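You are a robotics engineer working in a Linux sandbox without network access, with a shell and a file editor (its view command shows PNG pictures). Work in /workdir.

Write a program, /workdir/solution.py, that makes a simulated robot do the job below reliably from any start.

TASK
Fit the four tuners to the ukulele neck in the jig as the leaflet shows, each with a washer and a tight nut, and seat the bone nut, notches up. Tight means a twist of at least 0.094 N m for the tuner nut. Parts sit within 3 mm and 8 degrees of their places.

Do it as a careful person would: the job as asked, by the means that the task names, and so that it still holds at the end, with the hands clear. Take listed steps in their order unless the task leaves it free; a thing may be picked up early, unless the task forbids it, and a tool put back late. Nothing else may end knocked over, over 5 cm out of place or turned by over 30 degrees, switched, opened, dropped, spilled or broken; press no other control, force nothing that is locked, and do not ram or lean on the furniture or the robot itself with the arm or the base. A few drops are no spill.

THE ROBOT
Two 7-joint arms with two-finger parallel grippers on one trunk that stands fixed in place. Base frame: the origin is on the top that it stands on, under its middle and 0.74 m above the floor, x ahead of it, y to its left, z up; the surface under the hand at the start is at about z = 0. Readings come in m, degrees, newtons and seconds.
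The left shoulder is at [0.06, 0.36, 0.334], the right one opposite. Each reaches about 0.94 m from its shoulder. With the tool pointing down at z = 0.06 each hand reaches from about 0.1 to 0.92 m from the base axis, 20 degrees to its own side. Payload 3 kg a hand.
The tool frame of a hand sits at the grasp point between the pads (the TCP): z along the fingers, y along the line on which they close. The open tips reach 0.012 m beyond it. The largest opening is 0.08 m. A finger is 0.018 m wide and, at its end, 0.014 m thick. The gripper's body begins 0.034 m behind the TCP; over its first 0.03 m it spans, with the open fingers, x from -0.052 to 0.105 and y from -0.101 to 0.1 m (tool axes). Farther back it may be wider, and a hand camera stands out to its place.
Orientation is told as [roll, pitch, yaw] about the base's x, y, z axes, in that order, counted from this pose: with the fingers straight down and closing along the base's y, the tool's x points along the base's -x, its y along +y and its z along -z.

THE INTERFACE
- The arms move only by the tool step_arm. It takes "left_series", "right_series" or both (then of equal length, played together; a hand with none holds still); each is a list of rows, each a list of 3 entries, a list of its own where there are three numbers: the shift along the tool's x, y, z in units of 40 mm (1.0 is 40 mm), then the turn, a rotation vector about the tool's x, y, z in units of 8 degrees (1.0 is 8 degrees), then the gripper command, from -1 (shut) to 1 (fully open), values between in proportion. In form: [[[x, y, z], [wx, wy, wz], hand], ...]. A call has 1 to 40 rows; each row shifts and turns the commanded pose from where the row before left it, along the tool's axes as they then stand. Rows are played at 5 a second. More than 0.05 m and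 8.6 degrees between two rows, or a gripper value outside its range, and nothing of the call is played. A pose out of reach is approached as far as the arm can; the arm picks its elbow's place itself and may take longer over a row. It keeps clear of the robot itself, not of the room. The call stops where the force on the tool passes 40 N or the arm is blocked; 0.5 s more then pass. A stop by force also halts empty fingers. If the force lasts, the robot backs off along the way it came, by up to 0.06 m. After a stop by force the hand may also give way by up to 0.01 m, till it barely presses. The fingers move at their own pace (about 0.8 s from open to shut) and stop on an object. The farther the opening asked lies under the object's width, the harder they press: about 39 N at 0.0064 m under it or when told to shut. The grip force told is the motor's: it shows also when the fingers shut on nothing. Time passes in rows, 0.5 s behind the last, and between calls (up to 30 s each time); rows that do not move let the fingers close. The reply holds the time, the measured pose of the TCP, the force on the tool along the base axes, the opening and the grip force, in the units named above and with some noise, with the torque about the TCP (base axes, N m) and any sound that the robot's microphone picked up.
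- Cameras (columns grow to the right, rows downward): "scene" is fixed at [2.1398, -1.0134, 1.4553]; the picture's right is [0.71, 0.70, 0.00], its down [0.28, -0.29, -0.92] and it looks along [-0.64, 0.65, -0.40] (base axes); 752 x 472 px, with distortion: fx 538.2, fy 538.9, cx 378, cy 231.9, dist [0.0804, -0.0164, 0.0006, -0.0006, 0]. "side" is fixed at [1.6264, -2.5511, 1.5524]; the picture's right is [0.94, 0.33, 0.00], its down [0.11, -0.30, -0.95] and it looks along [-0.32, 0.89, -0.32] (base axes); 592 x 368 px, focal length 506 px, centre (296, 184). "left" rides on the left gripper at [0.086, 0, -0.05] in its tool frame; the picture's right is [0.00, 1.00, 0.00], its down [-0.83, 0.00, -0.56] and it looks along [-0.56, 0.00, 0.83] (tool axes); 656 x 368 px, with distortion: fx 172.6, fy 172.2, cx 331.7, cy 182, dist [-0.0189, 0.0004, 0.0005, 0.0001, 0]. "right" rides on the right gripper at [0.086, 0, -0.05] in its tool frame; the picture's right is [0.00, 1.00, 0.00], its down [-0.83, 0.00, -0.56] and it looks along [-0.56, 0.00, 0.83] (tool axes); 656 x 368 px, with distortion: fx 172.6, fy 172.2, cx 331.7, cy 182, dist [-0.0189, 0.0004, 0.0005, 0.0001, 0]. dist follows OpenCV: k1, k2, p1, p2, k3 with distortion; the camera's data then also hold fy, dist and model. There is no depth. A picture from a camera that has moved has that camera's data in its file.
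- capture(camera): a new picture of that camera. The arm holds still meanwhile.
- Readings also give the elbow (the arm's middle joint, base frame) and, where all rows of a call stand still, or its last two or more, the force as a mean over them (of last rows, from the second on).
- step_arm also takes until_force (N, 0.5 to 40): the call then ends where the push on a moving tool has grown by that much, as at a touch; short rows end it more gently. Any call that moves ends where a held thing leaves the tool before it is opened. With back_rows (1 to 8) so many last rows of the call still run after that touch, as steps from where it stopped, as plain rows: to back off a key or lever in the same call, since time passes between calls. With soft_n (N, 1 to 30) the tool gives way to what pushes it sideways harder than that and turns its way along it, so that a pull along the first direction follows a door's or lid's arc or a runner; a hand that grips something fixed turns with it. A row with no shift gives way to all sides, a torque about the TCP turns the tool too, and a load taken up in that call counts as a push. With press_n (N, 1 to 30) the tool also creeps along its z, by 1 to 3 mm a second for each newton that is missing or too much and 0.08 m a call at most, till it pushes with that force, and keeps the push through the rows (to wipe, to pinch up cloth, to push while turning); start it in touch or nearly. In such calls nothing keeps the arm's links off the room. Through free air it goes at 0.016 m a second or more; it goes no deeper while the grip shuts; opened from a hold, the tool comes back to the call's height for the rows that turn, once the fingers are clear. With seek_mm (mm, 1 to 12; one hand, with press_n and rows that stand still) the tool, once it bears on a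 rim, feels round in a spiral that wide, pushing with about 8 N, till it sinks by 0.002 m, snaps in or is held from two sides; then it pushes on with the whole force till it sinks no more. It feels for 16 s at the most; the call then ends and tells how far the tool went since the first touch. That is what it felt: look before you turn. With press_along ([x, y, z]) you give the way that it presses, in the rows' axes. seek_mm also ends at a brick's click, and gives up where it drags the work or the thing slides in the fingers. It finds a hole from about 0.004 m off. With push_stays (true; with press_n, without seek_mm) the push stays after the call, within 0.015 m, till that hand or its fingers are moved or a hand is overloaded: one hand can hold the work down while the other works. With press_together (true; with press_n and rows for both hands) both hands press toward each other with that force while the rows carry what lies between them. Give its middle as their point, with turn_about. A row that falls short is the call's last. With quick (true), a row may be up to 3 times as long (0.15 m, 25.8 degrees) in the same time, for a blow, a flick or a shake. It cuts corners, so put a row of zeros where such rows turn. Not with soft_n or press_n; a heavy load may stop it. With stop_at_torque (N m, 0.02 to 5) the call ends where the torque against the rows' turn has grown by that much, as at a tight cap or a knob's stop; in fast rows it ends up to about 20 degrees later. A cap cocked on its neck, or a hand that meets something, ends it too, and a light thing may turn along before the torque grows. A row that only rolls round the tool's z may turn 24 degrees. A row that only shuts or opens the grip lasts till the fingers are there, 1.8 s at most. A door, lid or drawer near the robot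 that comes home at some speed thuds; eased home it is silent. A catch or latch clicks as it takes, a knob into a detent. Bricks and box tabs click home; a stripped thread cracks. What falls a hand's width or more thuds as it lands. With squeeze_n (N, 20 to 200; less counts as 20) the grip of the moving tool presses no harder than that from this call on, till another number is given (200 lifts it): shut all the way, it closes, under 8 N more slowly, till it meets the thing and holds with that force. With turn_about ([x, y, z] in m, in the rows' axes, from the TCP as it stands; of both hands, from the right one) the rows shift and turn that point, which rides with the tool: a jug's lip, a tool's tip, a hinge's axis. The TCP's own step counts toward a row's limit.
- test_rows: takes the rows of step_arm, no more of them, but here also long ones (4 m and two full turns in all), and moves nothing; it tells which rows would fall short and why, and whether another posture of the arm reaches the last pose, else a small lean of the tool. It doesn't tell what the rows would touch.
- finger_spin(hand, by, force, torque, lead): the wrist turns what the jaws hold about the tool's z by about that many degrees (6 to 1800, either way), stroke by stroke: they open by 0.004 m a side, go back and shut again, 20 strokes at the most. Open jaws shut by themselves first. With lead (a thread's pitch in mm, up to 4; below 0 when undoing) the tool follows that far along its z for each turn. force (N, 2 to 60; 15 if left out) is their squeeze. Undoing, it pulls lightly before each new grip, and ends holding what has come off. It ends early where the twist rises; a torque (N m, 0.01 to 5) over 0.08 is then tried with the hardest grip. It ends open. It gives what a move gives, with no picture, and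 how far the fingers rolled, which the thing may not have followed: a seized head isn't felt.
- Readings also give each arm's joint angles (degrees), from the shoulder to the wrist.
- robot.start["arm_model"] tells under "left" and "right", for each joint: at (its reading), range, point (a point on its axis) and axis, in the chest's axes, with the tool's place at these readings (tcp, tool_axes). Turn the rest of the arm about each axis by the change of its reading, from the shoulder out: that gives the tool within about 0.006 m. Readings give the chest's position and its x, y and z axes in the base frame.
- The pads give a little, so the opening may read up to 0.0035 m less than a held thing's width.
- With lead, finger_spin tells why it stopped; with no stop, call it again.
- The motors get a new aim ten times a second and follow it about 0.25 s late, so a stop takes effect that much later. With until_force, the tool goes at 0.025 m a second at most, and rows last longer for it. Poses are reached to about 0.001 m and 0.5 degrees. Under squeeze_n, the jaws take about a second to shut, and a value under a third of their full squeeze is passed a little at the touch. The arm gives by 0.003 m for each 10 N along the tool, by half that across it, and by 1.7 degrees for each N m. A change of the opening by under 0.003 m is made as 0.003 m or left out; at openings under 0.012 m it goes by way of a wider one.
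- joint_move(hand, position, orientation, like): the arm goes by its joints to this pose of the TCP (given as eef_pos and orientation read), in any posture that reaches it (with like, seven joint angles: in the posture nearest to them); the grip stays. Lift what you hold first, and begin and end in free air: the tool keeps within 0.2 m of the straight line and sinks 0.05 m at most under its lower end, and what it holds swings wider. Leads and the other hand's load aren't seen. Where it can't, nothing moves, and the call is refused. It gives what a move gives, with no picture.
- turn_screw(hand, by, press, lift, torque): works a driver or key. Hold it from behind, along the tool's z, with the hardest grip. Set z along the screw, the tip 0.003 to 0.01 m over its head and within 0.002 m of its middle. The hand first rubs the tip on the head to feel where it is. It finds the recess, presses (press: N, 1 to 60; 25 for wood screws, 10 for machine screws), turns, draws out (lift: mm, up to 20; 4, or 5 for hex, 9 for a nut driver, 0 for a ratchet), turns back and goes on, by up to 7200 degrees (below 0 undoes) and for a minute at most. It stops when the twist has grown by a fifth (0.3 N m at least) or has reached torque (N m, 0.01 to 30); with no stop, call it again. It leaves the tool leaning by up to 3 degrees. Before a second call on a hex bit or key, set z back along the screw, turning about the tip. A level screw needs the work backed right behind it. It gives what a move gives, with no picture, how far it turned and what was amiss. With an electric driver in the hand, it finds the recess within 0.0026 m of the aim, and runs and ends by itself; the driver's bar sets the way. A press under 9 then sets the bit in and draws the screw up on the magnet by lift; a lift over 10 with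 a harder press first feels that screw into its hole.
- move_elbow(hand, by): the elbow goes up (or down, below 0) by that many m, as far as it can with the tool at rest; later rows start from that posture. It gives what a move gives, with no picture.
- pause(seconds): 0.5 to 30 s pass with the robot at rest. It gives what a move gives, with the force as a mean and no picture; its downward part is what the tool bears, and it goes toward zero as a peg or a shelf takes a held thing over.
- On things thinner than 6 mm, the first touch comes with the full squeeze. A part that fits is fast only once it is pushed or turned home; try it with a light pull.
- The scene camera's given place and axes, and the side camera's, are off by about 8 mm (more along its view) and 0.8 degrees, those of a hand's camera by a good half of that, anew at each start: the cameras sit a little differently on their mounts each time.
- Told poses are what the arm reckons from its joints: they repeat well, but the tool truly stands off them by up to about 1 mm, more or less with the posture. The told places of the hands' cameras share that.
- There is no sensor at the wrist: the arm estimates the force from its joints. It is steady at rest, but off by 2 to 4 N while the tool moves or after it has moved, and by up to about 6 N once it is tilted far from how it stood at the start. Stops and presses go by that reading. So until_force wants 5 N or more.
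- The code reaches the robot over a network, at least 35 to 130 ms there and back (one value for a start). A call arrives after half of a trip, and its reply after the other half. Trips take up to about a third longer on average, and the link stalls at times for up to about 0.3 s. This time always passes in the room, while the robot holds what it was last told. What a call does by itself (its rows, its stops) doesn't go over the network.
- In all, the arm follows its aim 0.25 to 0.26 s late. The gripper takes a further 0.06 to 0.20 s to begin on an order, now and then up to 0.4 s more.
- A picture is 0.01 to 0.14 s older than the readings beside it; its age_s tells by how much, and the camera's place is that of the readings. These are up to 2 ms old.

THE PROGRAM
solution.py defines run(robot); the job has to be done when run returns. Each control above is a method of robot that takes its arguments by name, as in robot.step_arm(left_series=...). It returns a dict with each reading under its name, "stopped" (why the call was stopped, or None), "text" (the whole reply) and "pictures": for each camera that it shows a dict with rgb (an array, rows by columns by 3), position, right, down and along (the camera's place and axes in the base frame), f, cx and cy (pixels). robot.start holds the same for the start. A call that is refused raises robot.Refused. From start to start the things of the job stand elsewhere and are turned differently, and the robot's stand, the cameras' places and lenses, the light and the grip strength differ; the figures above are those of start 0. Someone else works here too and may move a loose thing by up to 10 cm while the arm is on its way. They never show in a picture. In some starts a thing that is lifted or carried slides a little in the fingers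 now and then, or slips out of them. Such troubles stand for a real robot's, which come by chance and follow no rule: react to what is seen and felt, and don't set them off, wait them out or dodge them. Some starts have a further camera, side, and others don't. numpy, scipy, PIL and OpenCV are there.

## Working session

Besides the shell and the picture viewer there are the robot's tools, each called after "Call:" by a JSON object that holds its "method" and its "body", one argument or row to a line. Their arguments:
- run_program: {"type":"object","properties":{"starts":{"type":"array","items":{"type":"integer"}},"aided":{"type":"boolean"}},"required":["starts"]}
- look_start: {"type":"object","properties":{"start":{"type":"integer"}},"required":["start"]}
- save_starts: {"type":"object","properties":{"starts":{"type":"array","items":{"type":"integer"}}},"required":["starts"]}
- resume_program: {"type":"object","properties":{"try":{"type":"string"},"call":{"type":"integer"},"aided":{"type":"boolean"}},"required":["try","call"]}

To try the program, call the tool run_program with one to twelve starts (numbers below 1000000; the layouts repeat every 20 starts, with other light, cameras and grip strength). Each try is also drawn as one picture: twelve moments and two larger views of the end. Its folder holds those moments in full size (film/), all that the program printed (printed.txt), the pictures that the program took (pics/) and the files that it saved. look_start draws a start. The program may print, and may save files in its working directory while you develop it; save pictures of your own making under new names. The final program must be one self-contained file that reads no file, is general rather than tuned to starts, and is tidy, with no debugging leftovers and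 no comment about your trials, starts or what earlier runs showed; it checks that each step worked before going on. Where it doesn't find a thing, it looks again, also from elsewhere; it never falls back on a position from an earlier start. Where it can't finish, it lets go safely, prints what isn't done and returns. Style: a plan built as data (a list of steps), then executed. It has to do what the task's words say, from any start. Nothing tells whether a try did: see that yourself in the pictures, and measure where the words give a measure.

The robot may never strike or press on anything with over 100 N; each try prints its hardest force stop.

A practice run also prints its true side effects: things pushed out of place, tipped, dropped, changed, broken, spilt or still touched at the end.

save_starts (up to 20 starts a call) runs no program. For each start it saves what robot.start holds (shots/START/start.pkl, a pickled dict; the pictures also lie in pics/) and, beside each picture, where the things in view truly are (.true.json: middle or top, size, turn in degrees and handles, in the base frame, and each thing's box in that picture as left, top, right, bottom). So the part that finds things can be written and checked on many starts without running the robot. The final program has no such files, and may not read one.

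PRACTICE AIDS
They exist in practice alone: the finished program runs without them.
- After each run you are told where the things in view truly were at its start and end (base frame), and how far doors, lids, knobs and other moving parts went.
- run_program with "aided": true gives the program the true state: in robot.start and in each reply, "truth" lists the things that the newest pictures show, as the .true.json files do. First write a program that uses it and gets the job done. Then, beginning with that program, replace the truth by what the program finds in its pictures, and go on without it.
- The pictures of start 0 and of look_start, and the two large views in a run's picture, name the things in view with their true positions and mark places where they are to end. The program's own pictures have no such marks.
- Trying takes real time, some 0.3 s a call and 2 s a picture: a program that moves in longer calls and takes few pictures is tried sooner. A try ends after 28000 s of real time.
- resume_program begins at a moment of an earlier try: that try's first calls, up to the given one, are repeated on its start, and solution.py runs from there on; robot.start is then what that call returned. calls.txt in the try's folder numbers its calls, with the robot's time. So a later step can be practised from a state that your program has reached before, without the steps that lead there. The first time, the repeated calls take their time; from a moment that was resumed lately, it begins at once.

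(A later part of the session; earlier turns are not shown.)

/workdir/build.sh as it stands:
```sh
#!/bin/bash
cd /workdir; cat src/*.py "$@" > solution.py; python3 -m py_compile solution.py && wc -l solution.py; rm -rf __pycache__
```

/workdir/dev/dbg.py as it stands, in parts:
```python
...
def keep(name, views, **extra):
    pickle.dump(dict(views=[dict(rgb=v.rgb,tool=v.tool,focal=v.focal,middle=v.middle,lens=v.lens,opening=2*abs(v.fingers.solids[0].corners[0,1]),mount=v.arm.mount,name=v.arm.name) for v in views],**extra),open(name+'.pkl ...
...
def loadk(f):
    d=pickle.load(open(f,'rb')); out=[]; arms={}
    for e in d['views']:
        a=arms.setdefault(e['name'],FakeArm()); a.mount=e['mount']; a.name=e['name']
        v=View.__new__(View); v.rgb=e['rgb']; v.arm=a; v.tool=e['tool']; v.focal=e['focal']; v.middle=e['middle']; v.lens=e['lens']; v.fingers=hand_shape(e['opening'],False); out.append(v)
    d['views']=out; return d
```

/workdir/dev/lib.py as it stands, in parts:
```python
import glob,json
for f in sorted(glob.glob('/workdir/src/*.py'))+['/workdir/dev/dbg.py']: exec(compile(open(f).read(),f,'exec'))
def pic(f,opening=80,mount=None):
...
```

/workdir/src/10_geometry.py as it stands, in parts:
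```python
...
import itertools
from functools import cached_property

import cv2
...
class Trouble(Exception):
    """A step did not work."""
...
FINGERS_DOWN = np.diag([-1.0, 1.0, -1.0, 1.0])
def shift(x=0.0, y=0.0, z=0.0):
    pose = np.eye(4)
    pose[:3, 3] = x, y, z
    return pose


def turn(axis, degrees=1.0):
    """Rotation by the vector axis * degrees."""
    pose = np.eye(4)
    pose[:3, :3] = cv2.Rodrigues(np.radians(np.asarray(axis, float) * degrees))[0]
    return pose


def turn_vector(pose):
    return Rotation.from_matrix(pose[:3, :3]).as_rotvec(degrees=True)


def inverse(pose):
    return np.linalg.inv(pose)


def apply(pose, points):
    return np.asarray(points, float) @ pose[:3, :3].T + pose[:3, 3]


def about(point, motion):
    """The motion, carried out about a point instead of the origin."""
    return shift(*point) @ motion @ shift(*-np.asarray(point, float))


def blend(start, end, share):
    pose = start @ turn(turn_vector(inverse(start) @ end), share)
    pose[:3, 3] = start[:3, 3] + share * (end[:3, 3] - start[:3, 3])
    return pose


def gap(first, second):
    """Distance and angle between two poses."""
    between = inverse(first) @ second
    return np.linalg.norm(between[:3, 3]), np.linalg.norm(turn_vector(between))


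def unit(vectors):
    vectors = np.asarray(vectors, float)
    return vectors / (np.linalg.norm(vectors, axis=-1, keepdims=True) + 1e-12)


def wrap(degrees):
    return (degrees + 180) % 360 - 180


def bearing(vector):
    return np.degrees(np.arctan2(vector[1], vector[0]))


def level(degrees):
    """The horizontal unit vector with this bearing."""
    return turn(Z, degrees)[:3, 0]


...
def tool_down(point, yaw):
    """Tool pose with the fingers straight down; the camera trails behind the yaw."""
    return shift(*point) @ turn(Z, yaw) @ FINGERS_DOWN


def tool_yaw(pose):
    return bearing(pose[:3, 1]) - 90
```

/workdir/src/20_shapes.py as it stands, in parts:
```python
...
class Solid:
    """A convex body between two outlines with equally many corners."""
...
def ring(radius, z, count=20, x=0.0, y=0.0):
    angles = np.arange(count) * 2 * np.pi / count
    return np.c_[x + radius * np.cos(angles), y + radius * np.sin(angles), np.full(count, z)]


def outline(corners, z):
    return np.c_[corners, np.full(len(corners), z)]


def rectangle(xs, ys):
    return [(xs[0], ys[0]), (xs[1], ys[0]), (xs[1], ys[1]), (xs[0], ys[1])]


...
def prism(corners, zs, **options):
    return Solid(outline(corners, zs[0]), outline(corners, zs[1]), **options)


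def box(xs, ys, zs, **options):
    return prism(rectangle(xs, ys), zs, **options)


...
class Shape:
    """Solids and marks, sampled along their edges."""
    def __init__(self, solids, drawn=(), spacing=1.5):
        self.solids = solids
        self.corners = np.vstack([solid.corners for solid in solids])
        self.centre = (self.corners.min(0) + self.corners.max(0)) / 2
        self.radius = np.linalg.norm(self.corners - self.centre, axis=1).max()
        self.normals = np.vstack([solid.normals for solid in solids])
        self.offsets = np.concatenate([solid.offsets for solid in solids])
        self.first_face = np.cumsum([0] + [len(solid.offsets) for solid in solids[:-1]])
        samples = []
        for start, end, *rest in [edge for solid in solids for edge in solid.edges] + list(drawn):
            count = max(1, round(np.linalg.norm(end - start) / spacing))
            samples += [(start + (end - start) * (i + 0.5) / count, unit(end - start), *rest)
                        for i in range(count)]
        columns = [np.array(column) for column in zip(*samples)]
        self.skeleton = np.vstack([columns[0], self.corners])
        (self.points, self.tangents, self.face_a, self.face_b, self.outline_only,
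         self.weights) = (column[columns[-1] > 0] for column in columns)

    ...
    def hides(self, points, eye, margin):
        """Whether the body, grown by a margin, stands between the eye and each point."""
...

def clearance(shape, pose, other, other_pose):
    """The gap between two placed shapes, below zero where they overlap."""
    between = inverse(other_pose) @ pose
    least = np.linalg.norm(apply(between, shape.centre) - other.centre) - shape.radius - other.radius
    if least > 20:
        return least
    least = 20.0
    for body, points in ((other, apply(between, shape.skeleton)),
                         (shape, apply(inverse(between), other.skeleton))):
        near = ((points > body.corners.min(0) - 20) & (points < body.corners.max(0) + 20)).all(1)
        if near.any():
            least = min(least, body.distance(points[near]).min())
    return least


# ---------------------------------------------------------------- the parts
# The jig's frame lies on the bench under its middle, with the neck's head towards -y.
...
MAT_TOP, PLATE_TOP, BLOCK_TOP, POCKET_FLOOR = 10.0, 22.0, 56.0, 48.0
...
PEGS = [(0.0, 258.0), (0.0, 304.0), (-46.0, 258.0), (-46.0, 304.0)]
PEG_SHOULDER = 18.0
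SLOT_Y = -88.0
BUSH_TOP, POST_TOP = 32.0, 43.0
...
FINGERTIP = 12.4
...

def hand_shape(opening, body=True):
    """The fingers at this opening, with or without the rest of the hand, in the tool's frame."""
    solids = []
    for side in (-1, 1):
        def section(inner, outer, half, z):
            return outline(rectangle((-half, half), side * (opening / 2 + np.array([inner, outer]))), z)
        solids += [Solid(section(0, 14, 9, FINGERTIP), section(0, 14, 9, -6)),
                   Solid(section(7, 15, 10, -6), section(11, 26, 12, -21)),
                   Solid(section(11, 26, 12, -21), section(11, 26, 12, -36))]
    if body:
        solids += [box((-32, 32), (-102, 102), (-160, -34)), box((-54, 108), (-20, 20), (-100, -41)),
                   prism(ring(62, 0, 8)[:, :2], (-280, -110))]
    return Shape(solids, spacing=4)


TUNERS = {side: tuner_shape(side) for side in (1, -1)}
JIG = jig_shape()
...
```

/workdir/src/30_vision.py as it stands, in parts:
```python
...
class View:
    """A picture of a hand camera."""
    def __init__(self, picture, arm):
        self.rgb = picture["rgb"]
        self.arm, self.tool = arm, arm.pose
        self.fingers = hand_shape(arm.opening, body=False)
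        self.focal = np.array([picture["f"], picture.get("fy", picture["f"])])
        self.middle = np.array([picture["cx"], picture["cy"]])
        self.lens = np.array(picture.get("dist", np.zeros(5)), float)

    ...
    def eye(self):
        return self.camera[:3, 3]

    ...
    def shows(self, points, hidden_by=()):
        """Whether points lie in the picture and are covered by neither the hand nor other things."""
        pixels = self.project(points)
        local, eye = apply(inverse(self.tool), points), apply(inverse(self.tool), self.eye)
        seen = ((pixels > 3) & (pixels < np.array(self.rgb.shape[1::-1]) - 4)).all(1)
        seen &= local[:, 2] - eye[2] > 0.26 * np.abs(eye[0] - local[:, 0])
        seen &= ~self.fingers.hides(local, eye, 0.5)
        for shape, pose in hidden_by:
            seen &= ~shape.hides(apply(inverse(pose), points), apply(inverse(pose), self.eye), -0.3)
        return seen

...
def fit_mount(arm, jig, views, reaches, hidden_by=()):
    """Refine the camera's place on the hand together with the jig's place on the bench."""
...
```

View /workdir/v/a.png

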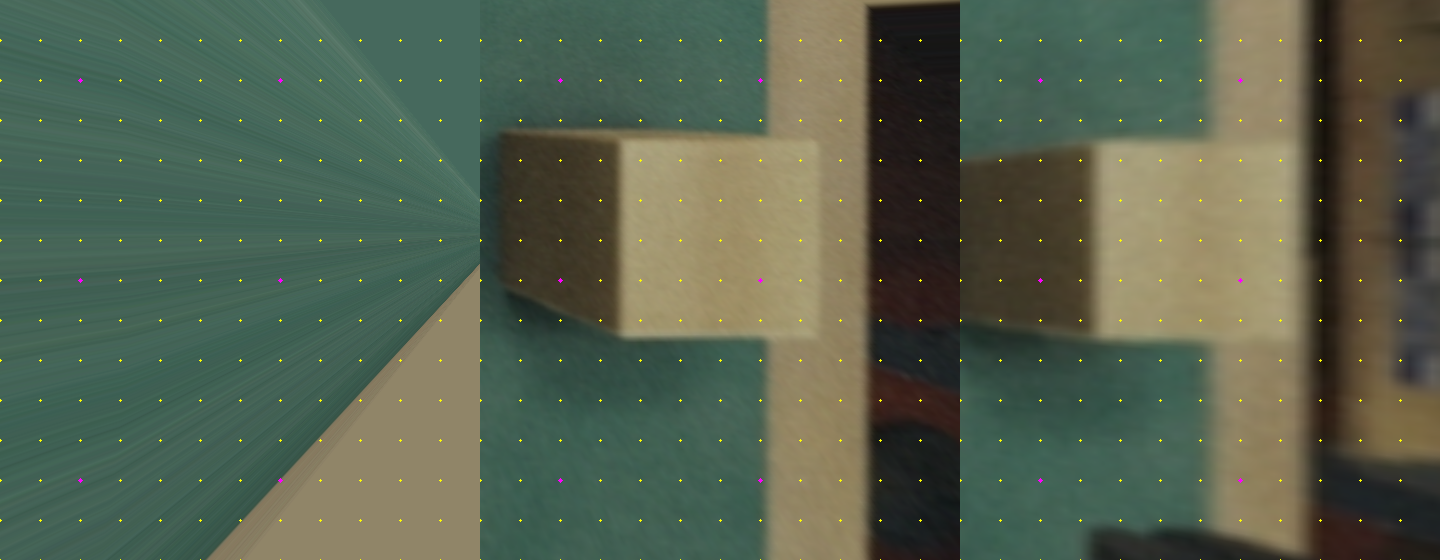

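```bash
cd /workdir && python3 - <<'EOF'
p='src/10_geometry.py'; s=open(p).read()
s=s.replace("from functools import cached_property\n","from dataclasses import dataclass\nfrom functools import cached_property, lru_cache\n")
s+='''def raised(pose, height):
    return shift(0, 0, height) @ pose


def between(poses, stride, swing):
    """Poses along the straight lines from the first pose through the others."""
    for start, end in zip(poses, poses[1:]):
        distance, angle = gap(start, end)
        count = int(max(1, np.ceil(distance / stride), np.ceil(angle / swing)))
        yield from (blend(start, end, (i + 1) / count) for i in range(count))


'''
open(p,'w').write(s)
p='src/20_shapes.py'; s=open(p).read()
a=s.index("def clearance("); b=s.index("# ---------------------------------------------------------------- the parts")
s=s[:a]+'''class Thing:
    """A shape at the pose where it is believed to be."""

    def __init__(self, shape, pose, kind=None):
        self.shape, self.kind, self.fitted = shape, kind, False
        self.put(pose)

    def put(self, pose):
        corners = apply(pose, self.shape.corners)
        self.pose, self.low, self.high = pose, corners.min(0), corners.max(0)

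    @property
    def centre(self):
        return apply(self.pose, self.shape.centre)

    def clearance(self, other, enough=12.0):
        """The gap to another thing, below zero where they overlap."""
        least = max((self.low - other.high).max(), (other.low - self.high).max())
        if least > enough:
            return least
        least, between_them = enough, inverse(other.pose) @ self.pose
        for body, points in ((other.shape, apply(between_them, self.shape.skeleton)),
                             (self.shape, apply(inverse(between_them), other.shape.skeleton))):
            near = (np.abs(points - body.centre) < body.half + enough).all(1)
            if near.any():
                least = min(least, body.distance(points[near]).min())
        return least


'''+s[b:]
s=s.replace("        self.radius = np.linalg.norm(self.corners - self.centre, axis=1).max()\n","        self.half = self.corners.max(0) - self.centre\n")
s=s.replace("PEG_SHOULDER = 18.0\n","PEG_SHOULDER, REST_TOP = 18.0, 48.0\n")
a=s.index("def hand_shape("); b=s.index("TUNERS = ")
s=s[:a]+'''def mat_shape():
    """The mat with its pegs and the neck's rest; its frame is that of an unmoved jig."""
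    return Shape([box((-90, 230), (-360, 360), (0, MAT_TOP), rims=(0, 1), sides=0),
                  box((140, 190), (-175, -125), (MAT_TOP, REST_TOP), rims=(0, 1), sides=0)]
                 + [prism(ring(5.5, 0, 8, x, y)[:, :2], (MAT_TOP, PEG_SHOULDER), rims=(0, 0), sides=0)
                    for x, y in PEGS], spacing=5)


@lru_cache
def finger_shape(opening):
    """The fingers at this opening, in the tool's frame."""
    solids = []
    for side in (-1, 1):
        def section(inner, outer, half, z):
            return outline(rectangle((-half, half), side * (opening / 2 + np.array([inner, outer]))), z)
        solids += [Solid(section(0, 14, 9, FINGERTIP), section(0, 14, 9, -6)),
                   Solid(section(7, 15, 10, -6), section(11, 26, 12, -21)),
                   Solid(section(11, 26, 12, -21), section(11, 26, 12, -36))]
    return Shape(solids, spacing=3)


HAND = Shape([box((-34, 34), (-104, 104), (-125, -32)), box((-55, 109), (-22, 22), (-100, -39)),
              prism(ring(60, 0, 8)[:, :2], (-290, -125))], spacing=6)
FOREARM = Shape([prism(ring(80, 0, 8)[:, :2], (-60, 250))], spacing=15)
LEAFLET = Shape([Solid(outline(rectangle((-96.5, 96.5), (-210, 210)), 0),
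                       outline(rectangle((-3, 3), (-210, 210)), 265))], spacing=8)
MAT = mat_shape()
'''+s[b:]
open(p,'w').write(s)
p='src/30_vision.py'; s=open(p).read()
s=s.replace("hand_shape(arm.opening, body=False)","finger_shape(round(arm.opening))")
s=s.replace('''        for shape, pose in hidden_by:
            seen &= ~shape.hides(apply(inverse(pose), points), apply(inverse(pose), self.eye), -0.3)
''','''        for thing in hidden_by:
            frame = inverse(thing.pose)
            seen &= ~thing.shape.hides(apply(frame, points), apply(frame, self.eye), -0.3)
''')
open(p,'w').write(s)
p='dev/dbg.py'; s=open(p).read()
s=s.replace("hand_shape(e['opening'],False)","finger_shape(round(e['opening']))")
open(p,'w').write(s)
EOF
cat > src/50_arm.py <<'EOF'
# ---------------------------------------------------------------- an arm

class Arm:
    """One arm, its gripper and its camera."""

    def __init__(self, robot, name):
        self.robot, self.name = robot, name
        self.side = 1 if name == "left" else -1
        self.shoulder = np.add(robot.start["arm_model"][name]["point"][0], robot.start["chest position"]) * 1000
        self.read(robot.start)
        self.aim, self.aim_doubt, self.asked_opening = self.pose, 0.3, self.opening
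        self.load, self.hold = None, np.eye(4)  # what it carries, and where in the tool's frame
        picture = robot.start["pictures"][name]
        camera = shift(*np.array(picture["position"]) * 1000)
        axes = np.stack([picture["right"], picture["down"], picture["along"]], 1)
        camera[:3, :3] = Rotation.from_matrix(axes).as_matrix()
        self.mount = inverse(self.pose) @ camera

    def read(self, reply):
        self.reply = reply
        self.pose = shift(*np.array(reply[self.name + "_eef_pos"]) * 1000)
        angles = reply[self.name + "_orientation"]
        self.pose[:3, :3] = Rotation.from_euler("xyz", angles, degrees=True).as_matrix()
        self.pose = self.pose @ FINGERS_DOWN
        self.opening = reply[self.name + "_width"] * 1000

    def row(self, motion=np.eye(4)):
        return [(motion[:3, 3] / 40).tolist(), (turn_vector(motion) / 8).tolist(),
                float(np.clip(self.asked_opening / 40 - 1, -1, 1))]

    def rows_through(self, poses, stride, swing):
        way = [self.aim, *between([self.aim, *poses], stride, swing)]
        return [self.row(inverse(start) @ end) for start, end in zip(way, way[1:])]

    def play(self, rows, **options):
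        """Play rows; tells whether all of them were played."""
        for first in range(0, len(rows), 40):
            self.read(self.robot.step_arm(**{self.name + "_series": rows[first:first + 40]}, **options))
            if self.reply["stopped"] or any("out of reach" in key for key in self.reply):
                return False
        return True

    def move(self, *poses, stride=35.0, swing=8.0, **options):
        """Go through the poses in straight lines; tells whether nothing stopped the move."""
        whole = self.play(self.rows_through(poses, stride, swing) + [self.row()] * 2, **options)
        self.aim = poses[-1]
        distance, angle = gap(self.aim, self.pose)
        if not whole or distance > 6 or angle > 3:
            self.forget_aim()
            return False
        if distance < 1.5:  # readings scatter about the commanded pose, so they are averaged
            self.aim_doubt += 0.03
            share = self.aim_doubt / (self.aim_doubt + 1)
            self.aim, self.aim_doubt = blend(self.aim, self.pose, share), share
        return True

    def forget_aim(self):
        self.aim, self.aim_doubt = self.pose, 1.0

    def can_follow(self, poses):
        rows = self.rows_through(poses, 400, 45)[:40]
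        return not any("fall short" in key for key in self.robot.test_rows(**{self.name + "_series": rows}))

    def grip(self, opening):
        self.asked_opening = opening
        self.play([self.row()])

    def look(self):
        return View(self.robot.capture(camera=self.name)["pictures"][self.name], self)

    def viewpoint(self, eye, yaw, pitch=0.0):
        """The tool pose that has the camera at the eye; pitch turns its view downward."""
        return shift(*eye) @ turn(Z, yaw) @ turn(Y, pitch) @ FINGERS_DOWN @ shift(*-self.mount[:3, 3])

    def wrist(self, pose):
        """Where the forearm ends at a tool pose, and the angle of the last joint there."""
        inward = apply(inverse(pose), self.shoulder + 100 * Z) * (1, 1, 0)
        return apply(pose, 88 * unit(inward) - 207 * Z), wrap(self.side * bearing(inward) + 45) - 45

    def reaches(self, pose, spare=10.0):
        """Whether the elbow and the last joint, with degrees to spare, allow a tool pose."""
        wrist, roll = self.wrist(pose)
        return 195 < np.linalg.norm(wrist - self.shoulder) < 690 and abs(roll + 45) < 164 - spare

    def forearm(self, pose):
        """The forearm at a tool pose, with the elbow up."""
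        wrist = self.wrist(pose)[0]
        span = np.linalg.norm(self.shoulder - wrist)
        rise = np.arccos(np.clip((span ** 2 + 393 ** 2 - 327 ** 2) / (2 * span * 393), -1, 1))
        slope = np.degrees(np.arcsin((self.shoulder - wrist)[2] / span) + rise)
        return Thing(FOREARM, shift(*wrist) @ turn(Z, bearing(self.shoulder - wrist)) @ turn(Y, 90 - slope))

    def sweep(self, start, end):
        """Poses from start to end that turn the hand the way that the last joint allows."""
        about_this = (self.side * (self.wrist(end)[1] - self.wrist(start)[1])
                      + wrap(bearing(end[:3, 3] - self.shoulder) - bearing(start[:3, 3] - self.shoulder)))
        whole = about_this + wrap(tool_yaw(end) - tool_yaw(start) - about_this)
        unturned = about(end[:3, 3], turn(Z, -whole)) @ end
        count = int(max(1, np.ceil(abs(whole) / 24)))
        way = [blend(start, unturned, (i + 1) / count) for i in range(count)]
        return [about(pose[:3, 3], turn(Z, whole * (i + 1) / count)) @ pose for i, pose in enumerate(way)]


EOF
cat > src/60_bench.py <<'EOF'
# ---------------------------------------------------------------- the bench: free ways and looks

class Bench:
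    """What stands where, and moving the arms among it."""

    def __init__(self, robot):
        self.robot = robot
        self.left, self.right = Arm(robot, "left"), Arm(robot, "right")
        self.things = []

    def other(self, arm):
        return self.right if arm is self.left else self.left

    def clearance(self, moving, ignore=()):
        """The least gap between some things and the table or what stands on it."""
        return min([part.low[2] for part in moving]
                   + [part.clearance(thing) for part in moving for thing in self.things if thing not in ignore])

    def room(self, arm, pose, opening=None, load=None, ignore=()):
        """The least gap around an arm at a tool pose; load is a shape and its place in the hand."""
        opening = max(arm.opening, arm.asked_opening) if opening is None else opening
        moving = [Thing(finger_shape(round(opening)), pose), Thing(HAND, pose), arm.forearm(pose)]
        if load is None and arm.load:
            load = arm.load.shape, arm.hold
        if load:
            moving.append(Thing(load[0], pose @ load[1]))
        return min(self.clearance(moving, ignore), moving[1].clearance(Thing(HAND, self.other(arm).pose)))

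    def ways(self, arm, start, end):
        """Candidate ways, from the straight one to those that rise and keep away from the robot."""
        yield arm.sweep(start, end)
        for outward, height in itertools.product((0, 60, 130), (50, 90, 125, 165, 210)):
            above = [raised(pose, max(0, height - pose[2, 3])) for pose in (start, end)]
            first, last = (shift(outward if pose[0, 3] < 450 else 0) @ pose for pose in above)
            yield [first, first] + arm.sweep(first, last) + [last, end]
            if outward:
                yield [above[0], first] + arm.sweep(first, last) + [last, above[1], above[1], end]

    def route(self, arm, end, spare=0.0):
        """The first way to a pose that is free and within reach."""
        start = arm.aim
        tight = [(pose[:3, 3], self.room(arm, pose) - 1) for pose in (start, end)]

        def free(pose):
            needed = min([9.0] + [room + 0.2 * np.linalg.norm(pose[:3, 3] - place) for place, room in tight])
            leaving = np.linalg.norm(pose[:3, 3] - start[:3, 3]) < 40
            return (leaving or arm.reaches(pose, spare)) and self.room(arm, pose) >= needed

        for way in self.ways(arm, start, end):
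            poses = list(between([start] + way, 12, 7))
            if all(map(free, poses[::4])) and all(map(free, poses)) and arm.can_follow(way):
                return way
        return None

    def travel(self, arm, end, spare=0.0):
        way = self.route(arm, end, spare)
        if way is None:
            raise Trouble(f"no free way for the {arm.name} arm")
        self.follow(arm, way)

    def follow(self, arm, way):
        if not arm.move(*way):
            raise Trouble(f"the {arm.name} arm was stopped on its way")

    def park(self, arm):
        place = (480, 520 * arm.side, 260)
        if np.linalg.norm(arm.aim[:3, 3] - place) > 20:
            self.travel(arm, tool_down(place, -45 * arm.side))

    def looks(self, arm, target, offsets, height=120, yaw=None):
        """Pictures of a point from camera places (behind, aside) of it, at the yaw that is free."""
        yaw = tool_yaw(arm.aim) if yaw is None else yaw
        options = itertools.product((0, 20, 35), (0, 35, 70), np.arange(-165, 181, 15))
        for pitch, higher, swing in sorted(options, key=lambda o: 5 * o[0] + 3 * o[1] + abs(o[2])):
            poses = [arm.viewpoint(target + (height + higher + 1.2 * pitch) * Z - behind * level(yaw + swing)
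                                   + aside * level(yaw + swing + 90), yaw + swing, pitch)
                     for behind, aside in offsets]
            if all(arm.reaches(pose, 20) and self.room(arm, pose) > 9 for pose in poses):
                way = self.route(arm, poses[0])
                if way:
                    self.follow(arm, way)
                    views = [arm.look()]
                    for pose in poses[1:]:
                        self.travel(arm, pose)
                        views.append(arm.look())
                    return views
        raise Trouble("no free place to look from")


EOF
cat > dev/collect.py <<'EOF'
def cen(t): return np.array(t['centre'])*1000
BLOB=Shape([box((-25,25),(-25,25),(0,55))],spacing=5)
def run(robot):
    B=Bench(robot); L,R=B.left,B.right; D={}; truth={}
    def note(T):
        for t in T: truth[(t['name'],tuple(np.round(t['centre'],3)))]=t
    note(robot.start['truth'])
    look0=Arm.look
    def look(self):
        r=self.robot.capture(camera=self.name); note(r['truth']); return View(r['pictures'][self.name],self)
    Arm.look=look
    m0={a.name:a.mount for a in (L,R)}
    B.park(L); B.travel(R,tool_down((560,-40,290),180)); over=[R.look()]
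    B.travel(R,tool_down((480,-40,290),180)); over.append(R.look())
    get=lambda n:[t for t in truth.values() if n in t['name']]
    jig=shift(*cen(get('jig')[0])[:2]); t=get('leaflet')[0]; n=get('ukulele neck')[0]
    B.things=[Thing(MAT,jig),Thing(JIG,jig),Thing(LEAFLET,shift(*cen(t)[:2])@turn(Z,t['yaw']-90)),Thing(Shape([box((-35,35),(-210,210),(0,cen(n)[2]+45))],spacing=5),shift(*cen(n)[:2])@turn(Z,n['yaw']-90))]
    B.things+=[Thing(BLOB,shift(*cen(t)[:2])) for t in get('ukulele tuner')]
    keep('over',over,m0=m0)
    for A in (R,L):
        V=[]
        for yaw,y,h in ((0,-150,100),(-90*A.side,-150,100),(-180*A.side,-150,100),(-180*A.side,20,170),(0,60,170)):
            V+=B.looks(A,apply(jig,(0,y,56)),[(30,0)],h,yaw)
        j=fit_mount(A,jig,V,(10,8,6,4,3,2,1.5,1,1,.7,.7)); keep('cal_'+A.name,V,jig=j)
        if A is R:
            V=[]
            for y in (110,-110): V+=B.looks(A,cen(n)*(1,1,0)+(0,y,65),[(40,50),(40,-50)],140,90)
            keep('neck',V)
        V=[]
        for x,y in ((0,260),(0,420),(160,420),(160,260)): V+=B.looks(A,apply(jig,(x,y*A.side,10)),[(50,0)],190,-60*A.side)
        keep('survey_'+A.name,V); V=[]; which=[]
        for t in (get('ukulele tuner') if A is R else get(' nut')+get('washer')[:1]):
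            try: V+=B.looks(A,cen(t)*(1,1,0)+(0,0,10),[(20,55),(85,0),(20,-55)],120 if A is R else 105); which.append(t)
            except Trouble as e: print(e,t['centre'])
        keep('close_'+A.name,V,which=which); B.park(A)
    pickle.dump(list(truth.values()),open('truth.pkl','wb'))
EOF
./build.sh dev/dbg.py dev/collect.py
```

```text
781 solution.py
```

Call:
{"method": "run_program", "body": {
  "starts": [8,17],
  "aided": true
}}

```text
start 8: the program ran to its end; ended at 142 s after 159 calls; force stops 0; side effects: none; picture: runs/027_start8/film.png
truly, at the start (base frame, m): ukulele tuner middle [0.243, -0.321, 0.012], turned -129.0 degrees; ukulele tuner middle [0.404, -0.294, 0.032], turned 75.0 degrees; ukulele tuner middle [0.51, -0.319, 0.032], turned -32.0 degrees; ukulele tuner middle [0.402, -0.426, 0.022], turned -51.0 degrees; ukulele neck middle [0.54, -0.038, 0.038], turned 90.0 degrees; tuner nut middle [0.447, 0.249, 0.013], turned -174.0 degrees; tuner nut middle [0.517, 0.272, 0.013], turned 179.0 degrees; tuner nut middle [0.583, 0.319, 0.013], turned 40.0 degrees; ukulele board middle [0.445, -0.04, 0.024], turned 90.0 degrees; maple neck jig middle [0.375, -0.04, 0.033], turned 90.0 degrees
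truly, at the end (base frame, m): ukulele tuner middle [0.243, -0.321, 0.012], turned -129.0 degrees; ukulele tuner middle [0.404, -0.294, 0.032], turned 75.0 degrees; ukulele tuner middle [0.51, -0.319, 0.032], turned -32.0 degrees; ukulele tuner middle [0.402, -0.426, 0.022], turned -51.0 degrees; ukulele neck middle [0.54, -0.038, 0.038], turned 90.0 degrees; brass tuner washer middle [0.375, 0.218, 0.019], turned 90.0 degrees; brass tuner washer middle [0.375, 0.264, 0.019], turned 90.0 degrees; brass tuner washer middle [0.329, 0.218, 0.019], turned 90.0 degrees; brass tuner washer middle [0.329, 0.264, 0.019], turned 90.0 degrees; white bone nut middle [0.301, 0.335, 0.01], turned -23.0 degrees; tuner nut middle [0.447, 0.249, 0.013], turned -174.0 degrees; tuner nut middle [0.517, 0.272, 0.013], turned 179.0 degrees; tuner nut middle [0.583, 0.319, 0.013], turned 40.0 degrees
truly, parts that move: brown carton right bottom flap turns from 90 (shut) to 0 (open) degrees: 1 at the start, 1 to 1 on the way, 1 at the end
no free place to look from [0.243, -0.321, 0.012]

start 17: the program crashed; ended at 10 s after 8 calls; force stops 0; side effects: none; picture: runs/027_start17/film.png
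truly, at the start (base frame, m): ukulele tuner middle [0.445, -0.205, 0.032], turned 154.0 degrees; ukulele tuner middle [0.36, -0.286, 0.012], turned -65.0 degrees; ukulele tuner middle [0.575, -0.142, 0.032], turned -169.0 degrees; ukulele tuner middle [0.338, -0.195, 0.032], turned 165.0 degrees; ukulele neck middle [0.605, 0.178, 0.038], turned 92.0 degrees; brass tuner washer middle [0.425, 0.368, 0.019], turned 90.0 degrees; brass tuner washer middle [0.425, 0.414, 0.019], turned 90.0 degrees; brass tuner washer middle [0.379, 0.368, 0.019], turned 90.0 degrees; brass tuner washer middle [0.379, 0.414, 0.019], turned 90.0 degrees; white bone nut middle [0.659, 0.472, 0.003], turned 10.0 degrees; tuner nut middle [0.318, 0.437, 0.003], turned -25.0 degrees; tuner nut middle [0.52, 0.484, 0.003], turned -33.0 degrees; tuner nut middle [0.425, 0.426, 0.013], turned -161.0 degrees; tuner nut middle [0.49, 0.376, 0.013], turned -115.0 degrees; ukulele board middle [0.495, 0.11, 0.024], turned 90.0 degrees; maple neck jig middle [0.425, 0.11, 0.033], turned 90.0 degrees
truly, at the end (base frame, m): ukulele tuner middle [0.445, -0.205, 0.032], turned 154.0 degrees; ukulele tuner middle [0.36, -0.286, 0.012], turned -65.0 degrees; ukulele tuner middle [0.575, -0.142, 0.032], turned -169.0 degrees; ukulele tuner middle [0.338, -0.195, 0.032], turned 165.0 degrees; ukulele neck middle [0.605, 0.178, 0.038], turned 92.0 degrees; brass tuner washer middle [0.425, 0.368, 0.019], turned 90.0 degrees; brass tuner washer middle [0.425, 0.414, 0.019], turned 90.0 degrees; brass tuner washer middle [0.379, 0.368, 0.019], turned 90.0 degrees; brass tuner washer middle [0.379, 0.414, 0.019], turned 90.0 degrees; white bone nut middle [0.659, 0.472, 0.003], turned 10.0 degrees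; tuner nut middle [0.318, 0.437, 0.003], turned -25.0 degrees; tuner nut middle [0.52, 0.484, 0.003], turned -33.0 degrees; tuner nut middle [0.425, 0.426, 0.013], turned -161.0 degrees; tuner nut middle [0.49, 0.376, 0.013], turned -115.0 degrees; maple neck jig middle [0.425, 0.11, 0.033], turned 90.0 degrees; ukulele board middle [0.495, 0.11, 0.024], turned 90.0 degrees
Traceback (most recent call last):
  File "solution.py", line 761, in run
    jig=shift(*cen(get('jig')[0])[:2]); t=get('leaflet')[0]; n=get('ukulele neck')[0]
                                          ~~~~~~~~~~~~~~^^^
IndexError: list index out of range
```

```bash
ls /workdir/runs | tail -3
```

```text
026_start6
027_start17
027_start8
```

```bash
cd /workdir && ls -la . src dev && wc -l src/*.py dev/*.py && cat build.sh
```

```text
.:
total 84
drwxr-xr-x  9 agent agent  4096 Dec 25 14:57 .
drwxr-xr-x 22 root  root   4096 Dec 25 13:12 ..
-rwxr-xr-x  1 agent agent   133 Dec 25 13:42 build.sh
drwxr-xr-x  2 agent agent  4096 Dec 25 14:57 dev
drwxr-xr-x  2 agent agent  4096 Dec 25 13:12 pics
drwxr-xr-x 29 agent agent  4096 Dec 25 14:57 runs
drwxr-xr-x 22 agent agent  4096 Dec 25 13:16 shots
-rw-r--r--  1 agent agent 36027 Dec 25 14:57 solution.py
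drwxr-xr-x  2 agent agent  4096 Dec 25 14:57 src
drwxr-xr-x  3 agent agent  4096 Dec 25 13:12 start0
drwxr-xr-x  2 agent agent  4096 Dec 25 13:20 v

dev:
total 108
drwxr-xr-x 2 agent agent 4096 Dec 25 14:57 .
drwxr-xr-x 9 agent agent 4096 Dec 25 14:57 ..
-rw-r--r-- 1 agent agent 1947 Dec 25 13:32 base0.py
-rw-r--r-- 1 agent agent  176 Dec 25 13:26 cal0_right.npy
-rw-r--r-- 1 agent agent 2116 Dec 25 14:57 collect.py
-rw-r--r-- 1 agent agent 1845 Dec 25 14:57 dbg.py
-rw-r--r-- 1 agent agent 1856 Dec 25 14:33 exp1.py
-rw-r--r-- 1 agent agent  613 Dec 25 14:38 exp10r.py
-rw-r--r-- 1 agent agent 2110 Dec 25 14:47 exp11r.py
-rw-r--r-- 1 agent agent 2638 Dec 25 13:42 exp1r.py
-rw-r--r-- 1 agent agent  754 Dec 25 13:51 exp2r.py
-rw-r--r-- 1 agent agent 2416 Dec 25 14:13 exp3r.py
-rw-r--r-- 1 agent agent  573 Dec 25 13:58 exp4r.py
-rw-r--r-- 1 agent agent  430 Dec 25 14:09 exp5r.py
-rw-r--r-- 1 agent agent 1804 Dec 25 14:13 exp6r.py
-rw-r--r-- 1 agent agent 2170 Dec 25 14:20 exp7r.py
-rw-r--r-- 1 agent agent  898 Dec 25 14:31 exp8r.py
-rw-r--r-- 1 agent agent 1585 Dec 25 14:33 exp9r.py
-rw-r--r-- 1 agent agent 5738 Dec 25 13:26 geo.py
-rw-r--r-- 1 agent agent 1085 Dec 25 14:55 lib.py
-rw-r--r-- 1 agent agent 2001 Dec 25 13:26 m_jig.py
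-rw-r--r-- 1 agent agent 1607 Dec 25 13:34 m_neck.py
-rw-r--r-- 1 agent agent 1682 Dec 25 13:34 m_small.py
-rw-r--r-- 1 agent agent 2013 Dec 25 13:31 m_tun.py
-rw-r--r-- 1 agent agent  333 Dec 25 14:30 truth.py
-rw-r--r-- 1 agent agent 1460 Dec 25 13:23 vis.py

src:
total 48
drwxr-xr-x 2 agent agent  4096 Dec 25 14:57 .
drwxr-xr-x 9 agent agent  4096 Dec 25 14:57 ..
-rw-r--r-- 1 agent agent  2899 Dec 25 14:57 10_geometry.py
-rw-r--r-- 1 agent agent 11478 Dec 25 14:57 20_shapes.py
-rw-r--r-- 1 agent agent  8069 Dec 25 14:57 30_vision.py
-rw-r--r-- 1 agent agent  5228 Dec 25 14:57 50_arm.py
-rw-r--r-- 1 agent agent  4392 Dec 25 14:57 60_bench.py
  110 src/10_geometry.py
  245 src/20_shapes.py
  170 src/30_vision.py
  103 src/50_arm.py
   89 src/60_bench.py
   36 dev/base0.py
   36 dev/collect.py
   28 dev/dbg.py
   31 dev/exp1.py
    8 dev/exp10r.py
   23 dev/exp11r.py
   45 dev/exp1r.py
   13 dev/exp2r.py
   45 dev/exp3r.py
    8 dev/exp4r.py
   12 dev/exp5r.py
   25 dev/exp6r.py
   26 dev/exp7r.py
   11 dev/exp8r.py
   20 dev/exp9r.py
  100 dev/geo.py
   13 dev/lib.py
   37 dev/m_jig.py
   26 dev/m_neck.py
   29 dev/m_small.py
   35 dev/m_tun.py
    8 dev/truth.py
   29 dev/vis.py
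 1361 total
#!/bin/bash
cd /workdir; cat src/*.py "$@" > solution.py; python3 -m py_compile solution.py && wc -l solution.py; rm -rf __pycache__
```

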